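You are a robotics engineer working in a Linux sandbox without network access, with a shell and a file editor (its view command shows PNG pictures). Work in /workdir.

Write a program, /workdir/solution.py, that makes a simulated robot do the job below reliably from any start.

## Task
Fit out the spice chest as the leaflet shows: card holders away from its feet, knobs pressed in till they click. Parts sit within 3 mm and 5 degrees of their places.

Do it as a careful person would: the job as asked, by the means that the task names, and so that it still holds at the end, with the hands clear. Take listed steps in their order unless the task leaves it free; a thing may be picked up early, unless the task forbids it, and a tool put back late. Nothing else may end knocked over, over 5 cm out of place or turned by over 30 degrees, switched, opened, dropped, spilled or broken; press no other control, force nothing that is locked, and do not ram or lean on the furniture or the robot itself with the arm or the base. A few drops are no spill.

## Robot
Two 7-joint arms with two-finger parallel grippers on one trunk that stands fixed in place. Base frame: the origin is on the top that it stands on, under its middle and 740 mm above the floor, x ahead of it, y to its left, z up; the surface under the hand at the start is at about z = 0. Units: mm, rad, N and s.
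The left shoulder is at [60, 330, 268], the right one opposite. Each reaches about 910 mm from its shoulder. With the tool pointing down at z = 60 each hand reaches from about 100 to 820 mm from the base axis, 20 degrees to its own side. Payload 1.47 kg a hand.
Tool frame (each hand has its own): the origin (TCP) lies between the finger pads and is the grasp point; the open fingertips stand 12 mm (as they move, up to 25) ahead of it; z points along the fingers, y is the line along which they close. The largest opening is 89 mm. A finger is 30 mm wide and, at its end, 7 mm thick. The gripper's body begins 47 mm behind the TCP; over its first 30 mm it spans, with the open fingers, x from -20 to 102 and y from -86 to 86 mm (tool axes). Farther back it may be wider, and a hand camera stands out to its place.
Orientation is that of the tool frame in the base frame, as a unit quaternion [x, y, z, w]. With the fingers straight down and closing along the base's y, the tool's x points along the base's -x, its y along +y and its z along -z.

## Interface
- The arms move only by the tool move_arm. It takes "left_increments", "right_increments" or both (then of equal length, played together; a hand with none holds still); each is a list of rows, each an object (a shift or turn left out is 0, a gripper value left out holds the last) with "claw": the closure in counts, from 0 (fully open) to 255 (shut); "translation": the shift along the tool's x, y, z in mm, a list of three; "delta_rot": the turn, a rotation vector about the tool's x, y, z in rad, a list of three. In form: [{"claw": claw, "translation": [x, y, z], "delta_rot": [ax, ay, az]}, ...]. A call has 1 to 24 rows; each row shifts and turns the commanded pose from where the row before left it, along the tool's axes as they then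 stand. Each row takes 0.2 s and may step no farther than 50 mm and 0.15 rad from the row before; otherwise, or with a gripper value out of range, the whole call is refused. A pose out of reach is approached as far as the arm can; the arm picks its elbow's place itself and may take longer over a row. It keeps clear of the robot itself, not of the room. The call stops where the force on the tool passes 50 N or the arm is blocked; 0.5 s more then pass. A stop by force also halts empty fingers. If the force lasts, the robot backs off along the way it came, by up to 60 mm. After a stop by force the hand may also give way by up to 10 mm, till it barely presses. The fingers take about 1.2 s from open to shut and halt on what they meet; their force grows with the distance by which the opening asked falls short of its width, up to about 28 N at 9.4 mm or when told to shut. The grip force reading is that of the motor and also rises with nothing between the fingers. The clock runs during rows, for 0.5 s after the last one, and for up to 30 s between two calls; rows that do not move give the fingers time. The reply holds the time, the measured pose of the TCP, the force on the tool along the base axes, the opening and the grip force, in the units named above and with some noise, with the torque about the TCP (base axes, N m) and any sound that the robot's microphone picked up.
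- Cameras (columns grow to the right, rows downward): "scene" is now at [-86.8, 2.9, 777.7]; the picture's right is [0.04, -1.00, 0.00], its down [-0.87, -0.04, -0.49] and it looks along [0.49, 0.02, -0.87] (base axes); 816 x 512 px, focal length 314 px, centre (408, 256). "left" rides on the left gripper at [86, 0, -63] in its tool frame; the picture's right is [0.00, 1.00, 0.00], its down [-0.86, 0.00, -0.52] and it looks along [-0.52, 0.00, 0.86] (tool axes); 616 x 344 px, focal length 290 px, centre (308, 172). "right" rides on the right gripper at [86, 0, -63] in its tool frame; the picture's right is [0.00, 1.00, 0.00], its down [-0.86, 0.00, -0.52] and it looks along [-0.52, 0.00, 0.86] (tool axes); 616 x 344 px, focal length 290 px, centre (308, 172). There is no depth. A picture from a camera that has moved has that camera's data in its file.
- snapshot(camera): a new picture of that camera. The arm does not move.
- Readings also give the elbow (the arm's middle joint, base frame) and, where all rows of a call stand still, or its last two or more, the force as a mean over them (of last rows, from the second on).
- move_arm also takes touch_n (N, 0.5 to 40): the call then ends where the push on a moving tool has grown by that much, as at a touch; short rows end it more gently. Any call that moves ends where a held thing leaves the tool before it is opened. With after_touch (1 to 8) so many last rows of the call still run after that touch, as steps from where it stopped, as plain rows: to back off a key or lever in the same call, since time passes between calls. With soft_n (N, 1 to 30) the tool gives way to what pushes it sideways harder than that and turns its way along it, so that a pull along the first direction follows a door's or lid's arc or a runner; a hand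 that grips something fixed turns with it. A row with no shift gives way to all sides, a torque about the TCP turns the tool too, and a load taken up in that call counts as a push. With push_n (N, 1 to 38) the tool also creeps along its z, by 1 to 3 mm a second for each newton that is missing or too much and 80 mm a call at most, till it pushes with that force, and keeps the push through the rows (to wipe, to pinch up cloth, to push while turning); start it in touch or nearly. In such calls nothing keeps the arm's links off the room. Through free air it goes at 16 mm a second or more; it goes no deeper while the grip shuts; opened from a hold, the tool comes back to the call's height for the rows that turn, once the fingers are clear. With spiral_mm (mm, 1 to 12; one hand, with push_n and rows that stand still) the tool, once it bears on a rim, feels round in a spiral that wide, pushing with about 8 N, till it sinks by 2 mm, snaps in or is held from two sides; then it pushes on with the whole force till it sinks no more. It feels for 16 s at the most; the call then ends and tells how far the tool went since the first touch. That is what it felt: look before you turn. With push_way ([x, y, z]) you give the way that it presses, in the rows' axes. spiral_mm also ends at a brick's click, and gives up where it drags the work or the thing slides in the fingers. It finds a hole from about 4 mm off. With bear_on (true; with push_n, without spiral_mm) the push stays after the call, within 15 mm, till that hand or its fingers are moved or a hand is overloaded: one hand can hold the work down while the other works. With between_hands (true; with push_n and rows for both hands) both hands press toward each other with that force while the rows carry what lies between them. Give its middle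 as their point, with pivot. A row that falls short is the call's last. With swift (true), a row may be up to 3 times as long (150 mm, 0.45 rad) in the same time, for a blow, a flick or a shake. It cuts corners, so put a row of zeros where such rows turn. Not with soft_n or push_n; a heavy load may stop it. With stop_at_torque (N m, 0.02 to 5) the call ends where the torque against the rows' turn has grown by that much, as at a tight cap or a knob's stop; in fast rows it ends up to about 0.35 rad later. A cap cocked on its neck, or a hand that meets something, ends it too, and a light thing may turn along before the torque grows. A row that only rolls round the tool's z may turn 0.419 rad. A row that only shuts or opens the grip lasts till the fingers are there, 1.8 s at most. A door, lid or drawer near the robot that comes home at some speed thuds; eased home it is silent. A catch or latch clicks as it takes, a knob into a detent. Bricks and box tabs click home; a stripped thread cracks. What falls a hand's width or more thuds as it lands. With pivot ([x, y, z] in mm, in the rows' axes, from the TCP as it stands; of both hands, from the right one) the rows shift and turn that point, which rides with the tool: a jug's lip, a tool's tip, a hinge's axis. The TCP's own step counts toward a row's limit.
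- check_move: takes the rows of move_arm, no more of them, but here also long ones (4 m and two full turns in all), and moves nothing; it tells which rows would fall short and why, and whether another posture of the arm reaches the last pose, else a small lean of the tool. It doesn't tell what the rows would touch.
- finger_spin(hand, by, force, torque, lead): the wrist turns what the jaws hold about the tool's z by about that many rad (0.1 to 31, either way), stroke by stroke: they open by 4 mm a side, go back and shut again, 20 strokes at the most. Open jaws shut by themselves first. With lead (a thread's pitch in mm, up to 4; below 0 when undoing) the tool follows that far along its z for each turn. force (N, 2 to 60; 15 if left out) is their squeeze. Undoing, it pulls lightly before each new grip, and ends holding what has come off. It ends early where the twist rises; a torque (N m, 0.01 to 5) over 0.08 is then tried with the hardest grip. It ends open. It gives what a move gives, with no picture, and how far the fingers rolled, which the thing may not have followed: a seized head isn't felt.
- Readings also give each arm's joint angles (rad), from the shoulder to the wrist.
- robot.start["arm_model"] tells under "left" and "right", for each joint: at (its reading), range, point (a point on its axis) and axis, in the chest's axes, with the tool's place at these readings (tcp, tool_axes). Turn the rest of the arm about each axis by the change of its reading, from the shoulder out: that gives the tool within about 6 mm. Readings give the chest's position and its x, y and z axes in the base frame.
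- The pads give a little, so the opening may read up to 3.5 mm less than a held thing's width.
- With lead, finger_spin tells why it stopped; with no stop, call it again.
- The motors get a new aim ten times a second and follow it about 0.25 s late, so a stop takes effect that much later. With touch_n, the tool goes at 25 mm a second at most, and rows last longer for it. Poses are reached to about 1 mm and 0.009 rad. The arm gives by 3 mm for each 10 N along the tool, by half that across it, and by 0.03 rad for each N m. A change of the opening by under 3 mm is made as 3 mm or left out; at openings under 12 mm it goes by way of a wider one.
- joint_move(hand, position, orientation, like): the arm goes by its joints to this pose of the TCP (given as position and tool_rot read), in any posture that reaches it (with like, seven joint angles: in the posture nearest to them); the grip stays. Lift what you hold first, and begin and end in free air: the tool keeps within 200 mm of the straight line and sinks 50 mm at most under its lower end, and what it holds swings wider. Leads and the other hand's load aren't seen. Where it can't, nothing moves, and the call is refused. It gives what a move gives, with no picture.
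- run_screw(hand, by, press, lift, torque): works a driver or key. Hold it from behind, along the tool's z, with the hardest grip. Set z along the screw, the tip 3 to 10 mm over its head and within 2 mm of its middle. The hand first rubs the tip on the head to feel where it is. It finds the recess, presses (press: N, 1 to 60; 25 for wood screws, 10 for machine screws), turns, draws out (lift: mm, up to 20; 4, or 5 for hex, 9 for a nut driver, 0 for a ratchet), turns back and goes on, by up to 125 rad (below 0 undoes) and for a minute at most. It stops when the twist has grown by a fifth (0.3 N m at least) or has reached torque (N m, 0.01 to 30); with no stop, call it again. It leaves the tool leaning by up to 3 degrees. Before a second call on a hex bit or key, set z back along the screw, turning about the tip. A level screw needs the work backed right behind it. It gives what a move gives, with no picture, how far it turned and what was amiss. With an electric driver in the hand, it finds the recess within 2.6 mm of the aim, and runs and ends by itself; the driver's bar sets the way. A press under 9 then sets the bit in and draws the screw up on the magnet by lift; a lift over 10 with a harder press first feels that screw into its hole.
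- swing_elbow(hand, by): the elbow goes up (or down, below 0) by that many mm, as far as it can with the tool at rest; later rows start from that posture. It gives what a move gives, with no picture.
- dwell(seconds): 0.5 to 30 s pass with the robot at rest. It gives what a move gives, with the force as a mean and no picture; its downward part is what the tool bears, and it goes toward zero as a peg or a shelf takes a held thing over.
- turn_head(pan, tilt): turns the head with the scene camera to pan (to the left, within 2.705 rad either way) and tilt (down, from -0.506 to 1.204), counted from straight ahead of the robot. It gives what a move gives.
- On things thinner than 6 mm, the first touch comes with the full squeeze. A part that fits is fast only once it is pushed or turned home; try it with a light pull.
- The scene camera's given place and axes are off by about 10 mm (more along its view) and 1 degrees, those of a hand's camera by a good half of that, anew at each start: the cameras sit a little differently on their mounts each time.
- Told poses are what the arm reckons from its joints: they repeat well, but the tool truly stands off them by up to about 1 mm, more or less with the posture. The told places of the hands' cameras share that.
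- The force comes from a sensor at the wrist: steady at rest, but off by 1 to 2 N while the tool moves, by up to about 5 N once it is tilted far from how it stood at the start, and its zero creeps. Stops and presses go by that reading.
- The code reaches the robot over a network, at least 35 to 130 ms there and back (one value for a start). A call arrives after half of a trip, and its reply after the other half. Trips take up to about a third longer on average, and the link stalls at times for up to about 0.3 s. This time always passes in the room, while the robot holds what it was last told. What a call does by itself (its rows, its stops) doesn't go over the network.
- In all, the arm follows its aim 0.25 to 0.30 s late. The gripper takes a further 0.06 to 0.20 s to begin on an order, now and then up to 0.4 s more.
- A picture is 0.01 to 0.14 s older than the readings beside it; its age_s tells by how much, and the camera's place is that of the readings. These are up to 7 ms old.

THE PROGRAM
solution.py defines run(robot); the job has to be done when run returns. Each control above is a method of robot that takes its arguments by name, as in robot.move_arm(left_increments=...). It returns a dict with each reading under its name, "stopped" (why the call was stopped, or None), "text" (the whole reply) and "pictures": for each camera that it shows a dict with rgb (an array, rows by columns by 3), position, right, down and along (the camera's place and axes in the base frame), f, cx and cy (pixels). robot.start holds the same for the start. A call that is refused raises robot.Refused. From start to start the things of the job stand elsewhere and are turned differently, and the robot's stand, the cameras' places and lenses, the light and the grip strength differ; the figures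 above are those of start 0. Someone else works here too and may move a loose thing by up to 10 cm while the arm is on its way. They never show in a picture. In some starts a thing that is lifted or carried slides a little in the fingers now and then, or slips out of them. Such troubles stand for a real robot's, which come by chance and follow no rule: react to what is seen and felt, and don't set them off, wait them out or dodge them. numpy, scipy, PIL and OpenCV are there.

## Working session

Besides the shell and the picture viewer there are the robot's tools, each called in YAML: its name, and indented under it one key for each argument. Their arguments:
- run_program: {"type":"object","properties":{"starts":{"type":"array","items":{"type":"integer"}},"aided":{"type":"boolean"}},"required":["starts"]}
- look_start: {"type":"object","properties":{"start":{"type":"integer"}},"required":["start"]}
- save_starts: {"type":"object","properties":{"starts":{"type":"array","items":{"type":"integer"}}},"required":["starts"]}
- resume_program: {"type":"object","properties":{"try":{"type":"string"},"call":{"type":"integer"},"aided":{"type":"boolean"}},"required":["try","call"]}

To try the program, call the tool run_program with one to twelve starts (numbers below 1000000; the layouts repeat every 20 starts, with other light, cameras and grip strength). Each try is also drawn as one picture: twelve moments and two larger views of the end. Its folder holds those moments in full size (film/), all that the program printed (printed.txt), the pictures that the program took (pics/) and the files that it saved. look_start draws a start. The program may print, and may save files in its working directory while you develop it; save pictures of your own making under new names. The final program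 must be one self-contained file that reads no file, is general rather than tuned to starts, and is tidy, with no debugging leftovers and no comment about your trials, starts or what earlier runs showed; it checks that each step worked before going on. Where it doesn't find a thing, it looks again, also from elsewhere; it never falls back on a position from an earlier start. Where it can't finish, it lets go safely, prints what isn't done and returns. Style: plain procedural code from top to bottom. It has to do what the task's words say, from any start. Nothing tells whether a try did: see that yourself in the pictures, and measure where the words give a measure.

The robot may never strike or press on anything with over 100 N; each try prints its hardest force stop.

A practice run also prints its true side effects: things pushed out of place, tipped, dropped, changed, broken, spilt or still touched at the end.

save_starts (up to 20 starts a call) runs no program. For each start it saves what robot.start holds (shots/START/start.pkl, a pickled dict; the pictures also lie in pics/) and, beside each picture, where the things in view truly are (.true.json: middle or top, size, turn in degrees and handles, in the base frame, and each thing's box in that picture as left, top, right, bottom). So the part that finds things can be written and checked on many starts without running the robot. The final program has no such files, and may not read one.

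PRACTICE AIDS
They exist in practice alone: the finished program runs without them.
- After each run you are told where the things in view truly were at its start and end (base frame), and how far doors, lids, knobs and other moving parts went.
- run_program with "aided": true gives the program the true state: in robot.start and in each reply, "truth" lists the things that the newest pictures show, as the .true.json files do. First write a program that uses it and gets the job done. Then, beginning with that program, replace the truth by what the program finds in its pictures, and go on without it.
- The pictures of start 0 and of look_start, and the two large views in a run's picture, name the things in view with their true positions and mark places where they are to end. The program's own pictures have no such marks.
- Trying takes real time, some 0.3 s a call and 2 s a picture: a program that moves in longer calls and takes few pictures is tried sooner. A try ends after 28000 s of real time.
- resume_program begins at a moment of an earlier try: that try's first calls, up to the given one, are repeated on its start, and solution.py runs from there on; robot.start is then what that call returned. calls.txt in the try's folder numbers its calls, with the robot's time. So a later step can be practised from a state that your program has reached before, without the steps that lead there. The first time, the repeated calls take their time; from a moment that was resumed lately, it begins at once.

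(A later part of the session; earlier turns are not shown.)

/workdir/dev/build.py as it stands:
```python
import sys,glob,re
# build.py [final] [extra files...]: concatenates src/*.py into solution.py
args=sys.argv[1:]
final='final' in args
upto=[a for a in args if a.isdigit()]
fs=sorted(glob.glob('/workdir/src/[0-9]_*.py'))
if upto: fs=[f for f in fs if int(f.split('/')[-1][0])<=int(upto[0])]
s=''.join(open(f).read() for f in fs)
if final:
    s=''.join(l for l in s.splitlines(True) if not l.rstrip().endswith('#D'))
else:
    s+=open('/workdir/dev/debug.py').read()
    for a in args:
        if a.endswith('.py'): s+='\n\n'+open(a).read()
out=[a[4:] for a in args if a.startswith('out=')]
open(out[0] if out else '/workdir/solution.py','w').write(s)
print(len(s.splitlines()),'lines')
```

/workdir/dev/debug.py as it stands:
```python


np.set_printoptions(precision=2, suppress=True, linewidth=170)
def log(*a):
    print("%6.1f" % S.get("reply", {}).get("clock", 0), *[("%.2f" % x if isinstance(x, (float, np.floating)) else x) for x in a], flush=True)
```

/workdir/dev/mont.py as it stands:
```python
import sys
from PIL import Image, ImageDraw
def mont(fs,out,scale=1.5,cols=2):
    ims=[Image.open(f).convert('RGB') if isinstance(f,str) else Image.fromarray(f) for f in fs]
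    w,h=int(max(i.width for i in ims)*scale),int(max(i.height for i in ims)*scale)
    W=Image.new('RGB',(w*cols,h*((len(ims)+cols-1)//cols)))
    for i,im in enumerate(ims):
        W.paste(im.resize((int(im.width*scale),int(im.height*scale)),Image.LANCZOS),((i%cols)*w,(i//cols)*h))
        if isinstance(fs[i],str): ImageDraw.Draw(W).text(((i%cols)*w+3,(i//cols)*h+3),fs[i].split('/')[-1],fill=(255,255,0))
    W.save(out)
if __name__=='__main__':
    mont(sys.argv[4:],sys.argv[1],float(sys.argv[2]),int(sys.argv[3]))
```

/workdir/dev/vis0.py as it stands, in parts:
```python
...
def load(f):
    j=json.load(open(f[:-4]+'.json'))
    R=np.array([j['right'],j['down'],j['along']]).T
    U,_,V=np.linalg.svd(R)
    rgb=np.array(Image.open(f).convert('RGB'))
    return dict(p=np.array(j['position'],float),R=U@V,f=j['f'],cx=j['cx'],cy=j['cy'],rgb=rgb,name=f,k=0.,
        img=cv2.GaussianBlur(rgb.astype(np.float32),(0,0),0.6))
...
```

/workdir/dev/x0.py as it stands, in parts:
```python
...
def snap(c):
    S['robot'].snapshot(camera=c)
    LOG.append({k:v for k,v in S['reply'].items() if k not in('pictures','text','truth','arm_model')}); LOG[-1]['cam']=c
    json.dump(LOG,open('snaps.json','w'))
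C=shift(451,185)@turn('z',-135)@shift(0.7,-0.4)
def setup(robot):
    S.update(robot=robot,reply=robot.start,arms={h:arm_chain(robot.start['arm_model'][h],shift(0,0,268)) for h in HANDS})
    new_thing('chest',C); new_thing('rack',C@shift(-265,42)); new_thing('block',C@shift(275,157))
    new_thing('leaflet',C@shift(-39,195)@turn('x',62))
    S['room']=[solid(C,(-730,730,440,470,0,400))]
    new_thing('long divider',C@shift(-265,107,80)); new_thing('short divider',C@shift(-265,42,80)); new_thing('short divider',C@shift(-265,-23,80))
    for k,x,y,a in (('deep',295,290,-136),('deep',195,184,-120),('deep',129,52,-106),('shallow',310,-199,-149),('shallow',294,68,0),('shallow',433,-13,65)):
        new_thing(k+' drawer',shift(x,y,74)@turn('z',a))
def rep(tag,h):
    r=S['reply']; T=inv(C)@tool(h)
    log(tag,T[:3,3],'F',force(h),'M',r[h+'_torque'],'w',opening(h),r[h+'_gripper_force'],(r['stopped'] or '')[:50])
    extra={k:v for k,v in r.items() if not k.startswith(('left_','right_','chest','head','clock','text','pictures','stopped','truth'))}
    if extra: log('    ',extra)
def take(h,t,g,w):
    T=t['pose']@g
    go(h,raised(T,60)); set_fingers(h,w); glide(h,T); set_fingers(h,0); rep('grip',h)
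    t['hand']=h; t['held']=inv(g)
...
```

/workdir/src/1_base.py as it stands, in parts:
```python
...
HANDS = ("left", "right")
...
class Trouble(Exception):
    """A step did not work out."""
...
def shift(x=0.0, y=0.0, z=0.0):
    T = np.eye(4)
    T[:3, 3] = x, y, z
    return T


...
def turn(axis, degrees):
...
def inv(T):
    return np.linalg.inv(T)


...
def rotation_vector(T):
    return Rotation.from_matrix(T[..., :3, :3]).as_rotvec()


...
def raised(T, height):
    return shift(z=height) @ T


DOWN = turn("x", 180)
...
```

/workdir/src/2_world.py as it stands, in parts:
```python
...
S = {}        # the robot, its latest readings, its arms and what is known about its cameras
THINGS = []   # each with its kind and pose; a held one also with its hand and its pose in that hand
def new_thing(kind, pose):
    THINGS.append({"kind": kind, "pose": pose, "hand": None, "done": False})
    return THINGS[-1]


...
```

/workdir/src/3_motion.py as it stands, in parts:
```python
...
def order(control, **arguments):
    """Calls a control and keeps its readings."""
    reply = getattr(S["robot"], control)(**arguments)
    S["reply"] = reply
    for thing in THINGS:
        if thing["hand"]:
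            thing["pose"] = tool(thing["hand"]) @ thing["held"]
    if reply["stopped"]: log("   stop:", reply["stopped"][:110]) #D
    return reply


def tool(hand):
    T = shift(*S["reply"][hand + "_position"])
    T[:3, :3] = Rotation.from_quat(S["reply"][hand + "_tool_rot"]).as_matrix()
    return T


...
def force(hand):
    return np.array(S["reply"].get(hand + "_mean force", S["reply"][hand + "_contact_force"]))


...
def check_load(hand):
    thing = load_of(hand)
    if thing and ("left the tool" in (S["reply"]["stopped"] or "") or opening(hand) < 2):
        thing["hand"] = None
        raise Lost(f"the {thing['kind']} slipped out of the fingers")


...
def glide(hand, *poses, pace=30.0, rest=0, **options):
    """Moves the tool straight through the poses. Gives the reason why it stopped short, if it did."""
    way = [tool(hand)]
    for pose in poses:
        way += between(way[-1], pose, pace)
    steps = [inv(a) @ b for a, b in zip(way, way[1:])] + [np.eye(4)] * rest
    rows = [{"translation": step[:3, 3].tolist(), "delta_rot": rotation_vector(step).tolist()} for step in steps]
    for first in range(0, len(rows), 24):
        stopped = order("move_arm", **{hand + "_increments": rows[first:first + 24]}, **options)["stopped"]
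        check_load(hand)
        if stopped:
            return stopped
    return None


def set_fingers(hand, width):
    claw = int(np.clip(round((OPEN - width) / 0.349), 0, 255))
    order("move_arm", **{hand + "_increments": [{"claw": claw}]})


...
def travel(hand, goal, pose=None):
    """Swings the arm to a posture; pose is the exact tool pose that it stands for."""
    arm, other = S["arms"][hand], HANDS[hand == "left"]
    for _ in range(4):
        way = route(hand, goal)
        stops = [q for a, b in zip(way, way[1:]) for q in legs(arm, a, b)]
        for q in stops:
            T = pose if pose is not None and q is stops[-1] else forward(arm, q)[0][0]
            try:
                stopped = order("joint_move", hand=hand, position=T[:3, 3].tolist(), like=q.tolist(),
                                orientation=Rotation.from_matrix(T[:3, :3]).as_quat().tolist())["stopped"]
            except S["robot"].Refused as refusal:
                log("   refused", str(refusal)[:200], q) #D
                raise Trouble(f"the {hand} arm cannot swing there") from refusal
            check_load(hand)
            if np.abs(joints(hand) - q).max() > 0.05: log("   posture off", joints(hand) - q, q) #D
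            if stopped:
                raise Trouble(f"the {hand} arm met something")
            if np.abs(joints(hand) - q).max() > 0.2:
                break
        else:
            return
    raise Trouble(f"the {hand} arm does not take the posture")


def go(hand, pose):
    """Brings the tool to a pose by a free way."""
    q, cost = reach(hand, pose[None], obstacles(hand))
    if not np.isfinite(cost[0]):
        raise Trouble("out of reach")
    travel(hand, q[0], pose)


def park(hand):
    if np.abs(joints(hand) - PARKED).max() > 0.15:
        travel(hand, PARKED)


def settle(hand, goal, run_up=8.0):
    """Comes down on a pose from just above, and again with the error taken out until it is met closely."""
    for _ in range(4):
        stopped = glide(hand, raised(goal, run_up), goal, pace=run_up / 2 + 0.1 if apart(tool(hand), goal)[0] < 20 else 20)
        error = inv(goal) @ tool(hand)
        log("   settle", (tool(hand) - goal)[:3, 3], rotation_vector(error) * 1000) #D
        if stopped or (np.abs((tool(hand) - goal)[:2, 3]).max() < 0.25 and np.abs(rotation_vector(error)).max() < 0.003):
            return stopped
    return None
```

```bash
cd /workdir && head -38 runs/013_start0/printed.txt | cut -c1-170
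```

```text
  11.1 jm [-0.4 -0.2 -0.6] [-3.59 -2.67 -0.9 ] cmd [0. 0. 0.] [ 0.  0. -0.]
  12.1 x [-0.4  0.  -0.5] [-3.94 -0.7   1.42] cmd [0.25 0.   0.  ] [ 0.  0. -0.]
  13.1 x [ 0.6  0.3 -0.5] [-3.94 -0.7   1.42] cmd [0.5 0.  0. ] [ 0.  0. -0.]
  14.1 x [ 0.5  0.2 -0.4] [-3.94 -0.7   1.42] cmd [0.75 0.   0.  ] [ 0.  0. -0.]
  15.3 x [ 0.5  0.2 -0.5] [-3.94 -0.7   1.42] cmd [1. 0. 0.] [ 0.  0. -0.]
  16.3 x [ 0.5  0.3 -0.5] [-3.94 -0.7   1.42] cmd [1.25 0.   0.  ] [ 0.  0. -0.]
  17.3 x [ 1.5  0.3 -0.6] [-3.94 -0.7   1.42] cmd [1.5 0.  0. ] [ 0.  0. -0.]
  18.4 x [ 1.4  0.2 -0.5] [-3.94 -0.7   1.42] cmd [1.75 0.   0.  ] [ 0.  0. -0.]
  19.4 x [ 1.4  0.2 -0.5] [-3.94 -0.7   1.42] cmd [2. 0. 0.] [ 0.  0. -0.]
  20.5 x [ 1.4  0.2 -0.5] [-3.94 -0.7   1.42] cmd [2.25 0.   0.  ] [ 0.  0. -0.]
  21.5 x [ 1.4  0.2 -0.5] [-3.94 -0.7   1.42] cmd [2.5 0.  0. ] [ 0.  0. -0.]
  22.9 x updown [-0.2  0.3 -0.3] [-3.94 -0.7   1.42] cmd [0.25 0.   0.  ] [ 0.  0. -0.]
  24.4 x updown [ 0.  -0.2 -0.2] [-3.94 -0.7   1.42] cmd [0.5 0.  0. ] [ 0.  0. -0.]
  25.8 x updown [ 0.5 -0.5  0.1] [-3.94 -0.7   1.42] cmd [0.75 0.   0.  ] [ 0.  0. -0.]
  27.2 x updown [ 0.6 -0.3 -0.1] [-3.94 -0.7   1.42] cmd [1. 0. 0.] [ 0.  0. -0.]
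  28.6 x updown [ 1.4  0.1 -0.4] [-3.94 -0.7   1.42] cmd [1.25 0.   0.  ] [ 0.  0. -0.]
  30.1 x updown [ 1.5 -0.3 -0.3] [-3.94 -0.7   1.42] cmd [1.5 0.  0. ] [ 0.  0. -0.]
  31.5 x updown [ 1.2 -0.3 -0.2] [-3.94 -0.7   1.42] cmd [1.75 0.   0.  ] [ 0.  0. -0.]
  33.0 x updown [ 1.7 -0.1  0.1] [-3.94 -0.7   1.42] cmd [2. 0. 0.] [ 0.  0. -0.]
  34.2 x away [-0.4 -0.1  0.1] [-3.59 -2.67  1.42] cmd [0.25 0.   0.  ] [ 0.  0. -0.]
  35.4 x away [-0.2 -0.4  0.2] [-3.59 -2.67  1.42] cmd [0.5 0.  0. ] [ 0.  0. -0.]
  36.7 x away [ 0.6 -0.5  0. ] [-3.59 -2.67  1.42] cmd [0.75 0.   0.  ] [ 0.  0. -0.]
  37.9 x away [ 0.7 -0.1 -0.1] [-3.59 -2.67  1.42] cmd [1. 0. 0.] [ 0.  0. -0.]
  39.1 x away [ 1.4 -0.4  0.3] [-3.94 -0.7   1.42] cmd [1.25 0.   0.  ] [ 0.  0. -0.]
  40.4 x away [ 1.2 -0.3  0.3] [-3.59 -2.67  1.42] cmd [1.5 0.  0. ] [ 0.  0. -0.]
  41.6 x away [ 1.7 -0.7  0.4] [-3.59 -2.67  1.42] cmd [1.75 0.   0.  ] [ 0.  0. -0.]
  42.8 x away [ 2.1 -0.2 -0.2] [-3.94 -0.7   1.42] cmd [2. 0. 0.] [ 0.  0. -0.]
  43.9 rz [ 0.3 -0.2 -0.1] [-3.59 -2.67  1.42] cmd [0. 0. 0.] [0. 0. 2.]
  44.9 rz [ 0.3 -0.1 -0.2] [-3.94 -0.7   1.42] cmd [0. 0. 0.] [0. 0. 4.]
  45.9 rz [ 0.3 -0.1 -0.2] [-3.94 -0.7   1.42] cmd [0. 0. 0.] [0. 0. 6.]
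  47.0 rz [ 0.3 -0.1 -0.2] [-3.94 -0.7   1.42] cmd [0. 0. 0.] [-0.  0.  8.]
  48.0 rz [ 0.3 -0.1 -0.2] [-3.94 -0.7  11.26] cmd [0. 0. 0.] [-0.  0. 10.]
  49.0 rz [ 0.3 -0.1 -0.2] [-3.94 -0.7  11.26] cmd [0. 0. 0.] [ 0.  0. 12.]
  50.1 rz [ 0.3 -0.1 -0.2] [-3.94 -0.7  11.26] cmd [0. 0. 0.] [-0.  0. 14.]
  51.1 rz [ 0.3 -0.1 -0.2] [-3.94 -0.7  11.26] cmd [0. 0. 0.] [ 0.  0. 16.]
  52.1 rz [ 0.3 -0.1 -0.3] [-3.94 -0.7  19.49] cmd [0. 0. 0.] [-0. -0. 18.]
  53.1 rz [ 0.3 -0.1 -0.3] [-3.94 -0.7  19.49] cmd [0. 0. 0.] [ 0.  0. 20.]
  54.4 rz away [ 0.3 -0.1 -0.3] [-3.59 -2.67 -0.9 ] cmd [0. 0. 0.] [0. 0. 2.]
```

```bash
cd /workdir
python3 - <<'E'
s=open('/workdir/src/3_motion.py').read()
s=s.replace('''    way = [tool(hand)]
    for pose in poses:''','''    way = [S["aim"][hand]]
    for pose in poses:''')
s=s.replace('''["stopped"]
        check_load(hand)
        if stopped:
            return stopped
    return None
''','''["stopped"]
        S["aim"][hand] = tool(hand) if stopped or "soft_n" in options else way[-1]
        check_load(hand)
        if stopped:
            return stopped
    return None
''')
s=s.replace('''                raise Trouble(f"the {hand} arm cannot swing there") from refusal
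''','''                raise Trouble(f"the {hand} arm cannot swing there") from refusal
            S["aim"][hand] = tool(hand) if stopped else T
''')
s=s[:s.index('def settle')].rstrip()+'\n'
open('/workdir/src/3_motion.py','w').write(s)
s=open('/workdir/dev/x0.py').read()
s=s.replace("    new_thing('chest',C)","    S['aim']={h:tool(h) for h in HANDS}\n    new_thing('chest',C)")
s=s.replace("if not k.startswith(('left_','right_',","if not k.startswith(('left joints','right joints','left_','right_',")
s+='''
def peck(h,G,top,tn=2.5,n=25,seed=0):
    rng=np.random.default_rng(seed)
    for k in range(n):
        o=rng.normal(0,min(0.12*k,0.7),2)
        H=shift(*o)@raised(G,top+2)
        glide(h,raised(H,2),H,pace=10); e=(inv(C)@tool(h)@shift(z=80)-inv(C)@G@shift(z=80))[:2,3]; a=rotation_vector(tool(h)@inv(G))[2]*1000
        st=glide(h,raised(H,-7),pace=1.01,touch_n=tn)
        log('peck',k,e,a,'z',tool(h)[2,3]-G[2,3],force(h),S['reply'][h+'_torque'],bool(st))
        if k==0 and st: print(st)
        if not st: return shift(*o)@G
    raise Trouble('no')
'''
open('/workdir/dev/x0.py','w').write(s)
E
cat > dev/x1.py <<'E'
def fit_in(h,t,g,G,w,top=74,deep=0,wo=14):
    take(h,t,g,w); glide(h,raised(tool(h),60)); snap(h)
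    G=G@g
    go(h,raised(G,top+40)); glide(h,raised(G,top+4),rest=1); snap(h)
    G=peck(h,G,top)
    for k in range(6):
        st=glide(h,raised(shift(*np.random.normal(0,.3*(k>0),2))@G,deep-1.5),pace=3,touch_n=6); rep('home',h)
        if tool(h)[2,3]-G[2,3]<deep+1.5: break
        glide(h,raised(tool(h),3))
    t['hand']=None; set_fingers(h,wo); rep('open',h); glide(h,raised(tool(h),60)); snap(h)
def run(robot):
    setup(robot); park('right'); h='left'
    fit_in(h,THINGS[4],shift(0,0,5)@DOWN,C@shift(0,11,80),28)
    for t,x in ((THINGS[6],-30),(THINGS[5],30)):
        fit_in(h,t,shift(-25,0,5)@turn('z',180)@DOWN,C@shift(x,3,80)@turn('z',90),28)
E
python3 dev/build.py dev/x0.py dev/x1.py
```

```text
564 lines
```

run_program:
  starts: [0]

```text
start 0: the program crashed; ended at 118 s after 80 calls; force stops 0; side effects: chest upright0 is still touched; picture: runs/014_start0/film.png
truly, at the start (base frame, mm): long divider middle [714.0, 297.0, 43.0], turned -135.0 degrees; short divider middle [622.0, 389.0, 43.0], turned -135.0 degrees; short divider middle [668.0, 343.0, 43.0], turned -135.0 degrees; deep drawer middle [295.0, 290.0, 37.0], turned -136.0 degrees; deep drawer middle [195.0, 184.0, 37.0], turned -120.0 degrees; deep drawer middle [129.0, 52.0, 37.0], turned -106.0 degrees; shallow drawer middle [310.0, -199.0, 37.0], turned -149.0 degrees; shallow drawer middle [294.0, 68.0, 37.0], turned 0.0 degrees; shallow drawer middle [433.0, -13.0, 37.0], turned 65.0 degrees; turned knob middle [541.0, 90.0, 8.0], turned 148.0 degrees; turned knob middle [356.0, -253.0, 8.0], turned -22.0 degrees; turned knob middle [180.0, -125.0, 8.0], turned 42.0 degrees; turned knob middle [465.0, 59.0, 8.0], turned 165.0 degrees; turned knob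 middle [423.0, -172.0, 8.0], turned -123.0 degrees; turned knob middle [380.0, 33.0, 8.0], turned 55.0 degrees; spice chest middle [451.0, 185.0, 42.0], turned -135.0 degrees
truly, at the end (base frame, mm): long divider middle [459.0, 178.0, 42.0], turned -135.0 degrees; short divider middle [473.0, 207.0, 113.0], turned -45.0 degrees; short divider middle [668.0, 343.0, 43.0], turned -135.0 degrees; deep drawer middle [295.0, 290.0, 37.0], turned -136.0 degrees; deep drawer middle [195.0, 184.0, 37.0], turned -120.0 degrees; deep drawer middle [129.0, 52.0, 37.0], turned -106.0 degrees; shallow drawer middle [310.0, -199.0, 37.0], turned -149.0 degrees; shallow drawer middle [294.0, 68.0, 37.0], turned 0.0 degrees; shallow drawer middle [433.0, -13.0, 37.0], turned 65.0 degrees; turned knob middle [541.0, 90.0, 8.0], turned 148.0 degrees; turned knob middle [356.0, -253.0, 8.0], turned -22.0 degrees; turned knob middle [180.0, -125.0, 8.0], turned 42.0 degrees; turned knob middle [465.0, 59.0, 8.0], turned 165.0 degrees; turned knob middle [423.0, -172.0, 8.0], turned -123.0 degrees; turned knob middle [380.0, 33.0, 8.0], turned 55.0 degrees; spice chest middle [451.0, 185.0, 42.0], turned -135.0 degrees

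  96.2    stop: stopped in row 5 (left hand): the force on the tool changed by as much as was asked; the commanded pose now li
  96.2 peck 16 [ 0.27 -0.87] -0.49 z 73.30 [ 0.2 -0.1  0.6] [0.0, 0.02, -0.01] True
  98.9    stop: stopped in row 5 (left hand): the force on the tool changed by as much as was asked; the commanded pose now li
  98.9 peck 17 [-0.21  0.07] -2.34 z 73.00 [-0.1 -0.2  0.6] [0.03, -0.03, -0.01] True
 101.6    stop: stopped in row 5 (left hand): the force on the tool changed by as much as was asked; the commanded pose now li
 101.6 peck 18 [ 0.89 -0.23] 7.67 z 73.20 [0.4 0.  0.6] [0.0, 0.07, -0.01] True
 104.3    stop: stopped in row 5 (left hand): the force on the tool changed by as much as was asked; the commanded pose now li
 104.3 peck 19 [-0.88 -0.32] -2.34 z 73.20 [0.1 0.2 0.3] [-0.01, 0.08, -0.01] True
 106.9    stop: stopped in row 4 (left hand): the force on the tool changed by as much as was asked; the commanded pose now li
 106.9 peck 20 [ 0.54 -0.87] -2.34 z 73.30 [ 0.3 -0.1  0.4] [0.01, 0.03, -0.01] True
 109.9    stop: stopped in row 6 (left hand): the force on the tool changed by as much as was asked; the commanded pose now li
 109.9 peck 21 [-1.08 -0.01] -0.49 z 72.90 [-0.2 -0.1  0.6] [-0.02, 0.07, -0.03] True
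 112.6    stop: stopped in row 5 (left hand): the force on the tool changed by as much as was asked; the commanded pose now li
 112.6 peck 22 [-0.8   0.37] -2.34 z 73.10 [0.2 0.  0.6] [0.0, 0.02, -0.01] True
 115.3    stop: stopped in row 5 (left hand): the force on the tool changed by as much as was asked; the commanded pose now li
 115.3 peck 23 [-0.97 -0.24] 5.82 z 72.90 [ 0.  -0.3  1. ] [0.04, 0.02, -0.02] True
 118.0    stop: stopped in row 5 (left hand): the force on the tool changed by as much as was asked; the commanded pose now li
 118.0 peck 24 [-1.32  0.11] -0.49 z 73.00 [0.1 0.1 0.4] [-0.02, 0.03, -0.01] True
Traceback (most recent call last):
  File "solution.py", line 564, in run
    fit_in(h,t,shift(-25,0,5)@turn('z',180)@DOWN,C@shift(x,3,80)@turn('z',90),28)
    ~~~~~~^^^^^^^^^^^^^^^^^^^^^^^^^^^^^^^^^^^^^^^^^^^^^^^^^^^^^^^^^^^^^^^^^^^^^^^
  File "solution.py", line 554, in fit_in
    G=peck(h,G,top)
  File "solution.py", line 547, in peck
    raise Trouble('no')
<run_path>.Trouble: no
```

```bash
cd /workdir && grep -v "stop:" runs/014_start0/printed.txt | cut -c1-230 | head -60;  python3 dev/mont.py pics/a.png 1 3 $(ls runs/014_start0/pics/*_left.png | tail -n +2)
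```

```text
  15.4 grip [-264.88  107.46   84.5 ] F [ 0.08  0.07 -0.07] M [-0.02, -0.01, -0.01] w 6.00 27.00 
  20.2    posture off [-0.11 -0.    0.11 -0.    0.01  0.   -0.01] [ 0.37 -0.11 -0.    2.25 -0.    1.   -1.99]
  24.6 peck 0 [0.15 0.43] 3.11 z 69.00 [ 0.3  0.1 -0.3] [-0.01, 0.02, -0.04] False
  30.5 home [ 0.15 10.87 86.7 ] F [-0.2  0.3  0.5] M [0.0, 0.02, -0.05] w 6.00 26.80 stopped in row 24 (left hand): the force on the to
  32.7 home [-0.63 11.08 86.3 ] F [-0.5  0.1  0.6] M [0.04, 0.03, -0.05] w 6.00 27.70 stopped in row 3 (left hand): the force on the too
  34.2 open [-0.7  11.15 86.3 ] F [-0.1  -0.08  0.38] M [0.02, 0.01, -0.01] w 13.90 0.10 
  43.2 grip [-289.84  -22.72   84.8 ] F [ 0.34  0.15 -0.02] M [-0.06, -0.02, -0.01] w 6.00 27.20 
  52.6 peck 0 [0.03 0.4 ] -4.95 z 73.00 [0.5 0.1 0.4] [0.0, 0.04, -0.01] True
stopped in row 5 (left hand): the force on the tool changed by as much as was asked; the commanded pose now lies on the row's line, as far along as the tool got
  55.2 peck 1 [ 0.15 -0.38] 3.97 z 73.10 [0.1 0.  0.4] [0.01, 0.04, 0.0] True
  58.0 peck 2 [ 0.03 -0.2 ] 3.97 z 73.10 [0.2 0.  0.6] [0.01, 0.08, -0.01] True
  60.7 peck 3 [-0.07  0.55] -3.11 z 73.30 [0.2 0.1 0.4] [-0.02, 0.02, -0.01] True
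  63.6 peck 4 [0.56 0.11] 3.97 z 72.70 [0.1 0.1 0.4] [0.05, 0.02, 0.0] True
  66.2 peck 5 [ 1.05 -0.22] -3.11 z 73.50 [0.7 0.7 0.6] [0.0, -0.05, 0.03] True
  69.1 peck 6 [ 1.45 -0.53] -2.34 z 73.20 [0.6 0.2 0.8] [0.06, -0.03, 0.01] True
  71.9 peck 7 [1.87 0.1 ] 5.82 z 72.90 [0.8 0.6 0.9] [0.04, 0.01, 0.02] True
  74.5 peck 8 [ 1.24 -0.08] -4.95 z 73.10 [0.4 0.2 0.5] [0.0, 0.02, 0.0] True
  77.2 peck 9 [-0.68 -0.35] 3.97 z 73.10 [ 0.3 -0.1  0.4] [-0.01, 0.04, -0.01] True
  80.1 peck 10 [-0.14 -1.11] -4.95 z 73.10 [0.  0.1 0.7] [0.0, 0.09, 0.0] True
  82.8 peck 11 [-0.4  -1.14] 3.97 z 73.20 [0.  0.3 0.6] [-0.04, 0.04, -0.01] True
  85.5 peck 12 [ 0.16 -0.01] 3.97 z 73.10 [ 0.5 -0.1  0.6] [0.0, 0.07, -0.01] True
  88.1 peck 13 [1.06 1.04] 5.82 z 73.20 [ 0.2 -0.1  0.5] [0.05, 0.01, 0.0] True
  90.8 peck 14 [ 0.23 -0.5 ] -4.95 z 73.10 [0.  0.2 0.4] [-0.02, 0.01, -0.01] True
  93.6 peck 15 [ 1.13 -1.17] -0.49 z 73.00 [0.8 0.4 0.6] [0.06, -0.03, 0.02] True
  96.2 peck 16 [ 0.27 -0.87] -0.49 z 73.30 [ 0.2 -0.1  0.6] [0.0, 0.02, -0.01] True
  98.9 peck 17 [-0.21  0.07] -2.34 z 73.00 [-0.1 -0.2  0.6] [0.03, -0.03, -0.01] True
 101.6 peck 18 [ 0.89 -0.23] 7.67 z 73.20 [0.4 0.  0.6] [0.0, 0.07, -0.01] True
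 104.3 peck 19 [-0.88 -0.32] -2.34 z 73.20 [0.1 0.2 0.3] [-0.01, 0.08, -0.01] True
 106.9 peck 20 [ 0.54 -0.87] -2.34 z 73.30 [ 0.3 -0.1  0.4] [0.01, 0.03, -0.01] True
 109.9 peck 21 [-1.08 -0.01] -0.49 z 72.90 [-0.2 -0.1  0.6] [-0.02, 0.07, -0.03] True
 112.6 peck 22 [-0.8   0.37] -2.34 z 73.10 [0.2 0.  0.6] [0.0, 0.02, -0.01] True
 115.3 peck 23 [-0.97 -0.24] 5.82 z 72.90 [ 0.  -0.3  1. ] [0.04, 0.02, -0.02] True
 118.0 peck 24 [-1.32  0.11] -0.49 z 73.00 [0.1 0.1 0.4] [-0.02, 0.03, -0.01] True
Traceback (most recent call last):
  File "solution.py", line 564, in run
    fit_in(h,t,shift(-25,0,5)@turn('z',180)@DOWN,C@shift(x,3,80)@turn('z',90),28)
    ~~~~~~^^^^^^^^^^^^^^^^^^^^^^^^^^^^^^^^^^^^^^^^^^^^^^^^^^^^^^^^^^^^^^^^^^^^^^^
  File "solution.py", line 554, in fit_in
    G=peck(h,G,top)
  File "solution.py", line 547, in peck
    raise Trouble('no')
<run_path>.Trouble: no
```

View /workdir/pics/a.png

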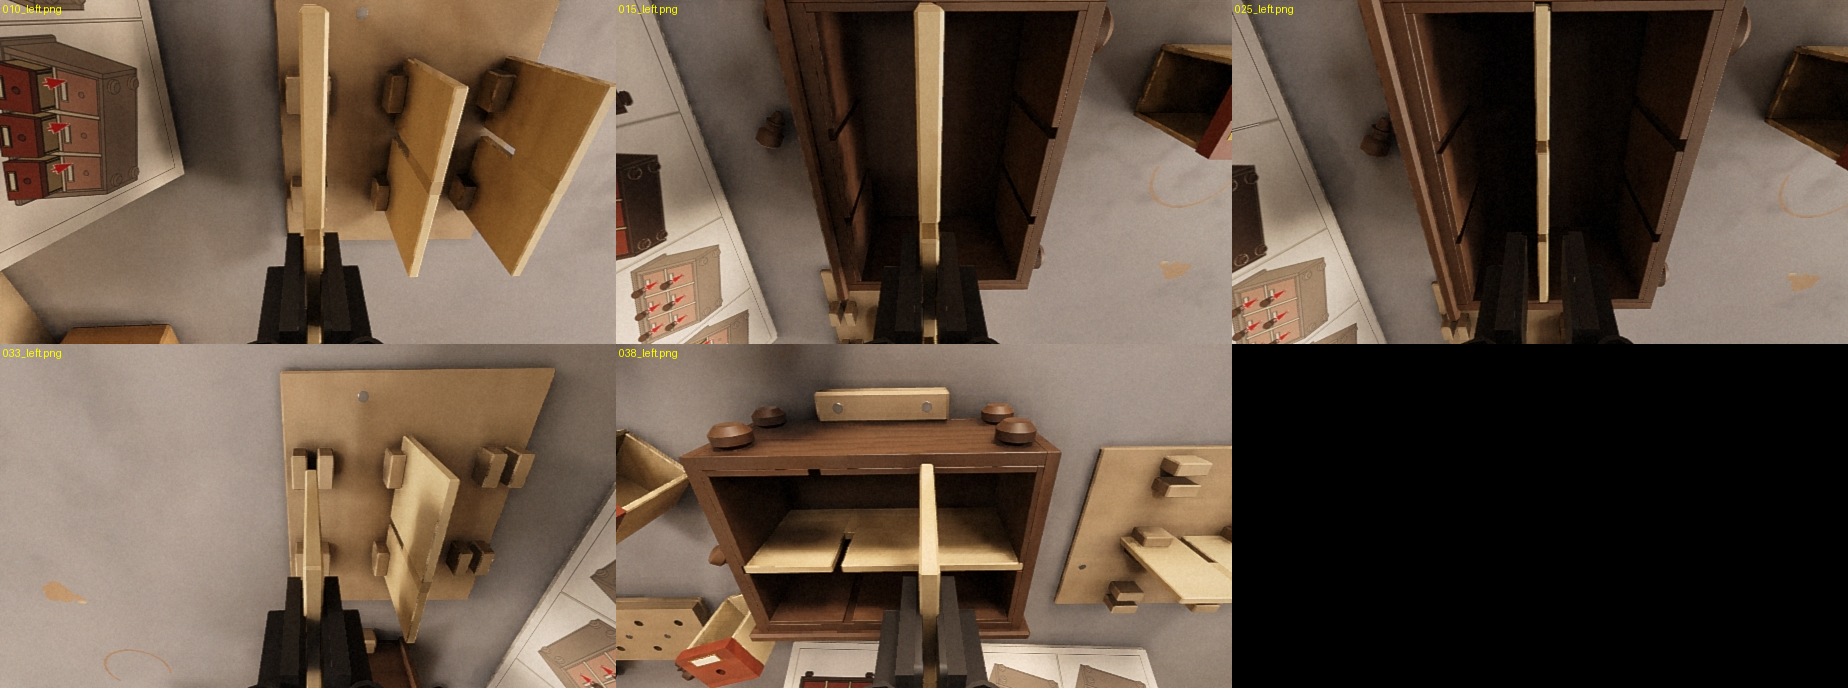

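```bash
cd /workdir
cat > dev/c1.py <<'E'
import sys,json,pickle,numpy as np,cv2
sys.path.insert(0,'/workdir/dev')
from vis0 import *
out=[]
tiles=[]
for s in range(20):
    for cam in ('scene','left','right'):
        c=load(f'/workdir/shots/{s}/pics/000_{cam}.png')
        im=c['img']+4; a=np.log(im[...,0]/im[...,1]); b=np.log(im[...,1]/im[...,2]); v=im.mean(2)
        m=(np.abs(a)<.2)&(np.abs(b)<.2)&(v>60)&(v<200)
        a0,b0,v0=np.median(a[m]),np.median(b[m]),np.median(v[m])
        out.append((s,cam,round(float(a0),2),round(float(b0),2),int(v0),round(float(m.mean()),2)))
        if cam!='scene' and s%3==0:
            tiles.append(c['rgb'])
            H=np.histogram2d((b-b0).ravel(),(a-a0).ravel(),bins=(172,308),range=((-.2,1.0),(-.2,1.4)))[0]
            H=(np.log1p(H)/np.log1p(H).max()*400).clip(0,255).astype(np.uint8)[::-1]
            H=cv2.cvtColor(cv2.resize(H,(616,344)),cv2.COLOR_GRAY2RGB)
            for t in np.arange(0,1.3,.2):
                x=int((t+.2)/1.6*616); cv2.line(H,(x,0),(x,344),(0,90,0),1); y=int(344-(t+.2)/1.2*344); cv2.line(H,(0,y),(616,y),(0,90,0),1)
            tiles.append(H)
for i in range(0,60,3): print(out[i:i+3])
from mont import mont
mont(tiles,'/workdir/pics/a.png',0.7,4)
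E
python3 dev/c1.py
```

```text
[(0, 'scene', 0.02, 0.06, 123, 0.55), (0, 'left', 0.1, 0.09, 136, 0.6), (0, 'right', 0.12, 0.11, 134, 0.38)]
[(1, 'scene', 0.1, 0.12, 135, 0.47), (1, 'left', 0.12, 0.1, 122, 0.55), (1, 'right', 0.13, 0.15, 118, 0.34)]
[(2, 'scene', 0.08, 0.09, 123, 0.58), (2, 'left', 0.1, 0.09, 153, 0.32), (2, 'right', 0.11, 0.08, 159, 0.61)]
[(3, 'scene', 0.07, 0.09, 131, 0.58), (3, 'left', 0.08, 0.03, 148, 0.33), (3, 'right', 0.1, 0.07, 144, 0.68)]
[(4, 'scene', 0.1, 0.13, 131, 0.43), (4, 'left', 0.09, 0.11, 144, 0.49), (4, 'right', 0.09, 0.15, 128, 0.32)]
[(5, 'scene', 0.07, 0.13, 128, 0.45), (5, 'left', 0.16, 0.13, 115, 0.55), (5, 'right', 0.1, 0.17, 88, 0.16)]
[(6, 'scene', 0.07, 0.09, 131, 0.54), (6, 'left', 0.11, 0.1, 121, 0.41), (6, 'right', 0.14, 0.13, 116, 0.46)]
[(7, 'scene', 0.08, 0.13, 116, 0.49), (7, 'left', 0.05, 0.12, 151, 0.47), (7, 'right', 0.08, 0.11, 124, 0.56)]
[(8, 'scene', 0.02, 0.1, 128, 0.55), (8, 'left', 0.01, 0.05, 136, 0.61), (8, 'right', 0.11, 0.16, 117, 0.31)]
[(9, 'scene', 0.09, 0.11, 120, 0.49), (9, 'left', 0.08, 0.09, 133, 0.59), (9, 'right', 0.06, 0.08, 117, 0.43)]
[(10, 'scene', 0.1, 0.12, 117, 0.56), (10, 'left', 0.12, 0.13, 148, 0.23), (10, 'right', 0.1, 0.12, 138, 0.66)]
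[(11, 'scene', 0.07, 0.12, 129, 0.53), (11, 'left', 0.09, 0.12, 144, 0.39), (11, 'right', 0.12, 0.11, 150, 0.53)]
[(12, 'scene', 0.03, 0.06, 123, 0.57), (12, 'left', 0.11, 0.08, 141, 0.63), (12, 'right', 0.1, 0.1, 110, 0.48)]
[(13, 'scene', 0.04, 0.1, 112, 0.62), (13, 'left', 0.08, 0.08, 133, 0.59), (13, 'right', 0.14, 0.14, 139, 0.37)]
[(14, 'scene', 0.06, 0.1, 136, 0.47), (14, 'left', 0.1, 0.12, 121, 0.55), (14, 'right', 0.13, 0.17, 122, 0.29)]
[(15, 'scene', 0.09, 0.05, 112, 0.63), (15, 'left', 0.09, 0.05, 128, 0.57), (15, 'right', 0.14, 0.13, 102, 0.37)]
[(16, 'scene', 0.07, 0.08, 117, 0.6), (16, 'left', 0.08, 0.09, 140, 0.3), (16, 'right', 0.08, 0.07, 144, 0.59)]
[(17, 'scene', 0.08, 0.12, 126, 0.48), (17, 'left', 0.1, 0.15, 133, 0.24), (17, 'right', 0.06, 0.13, 142, 0.68)]
[(18, 'scene', 0.03, 0.11, 124, 0.65), (18, 'left', 0.03, 0.08, 149, 0.56), (18, 'right', 0.08, 0.13, 112, 0.36)]
[(19, 'scene', 0.11, 0.11, 133, 0.39), (19, 'left', 0.11, 0.09, 164, 0.64), (19, 'right', 0.11, 0.15, 126, 0.4)]
```

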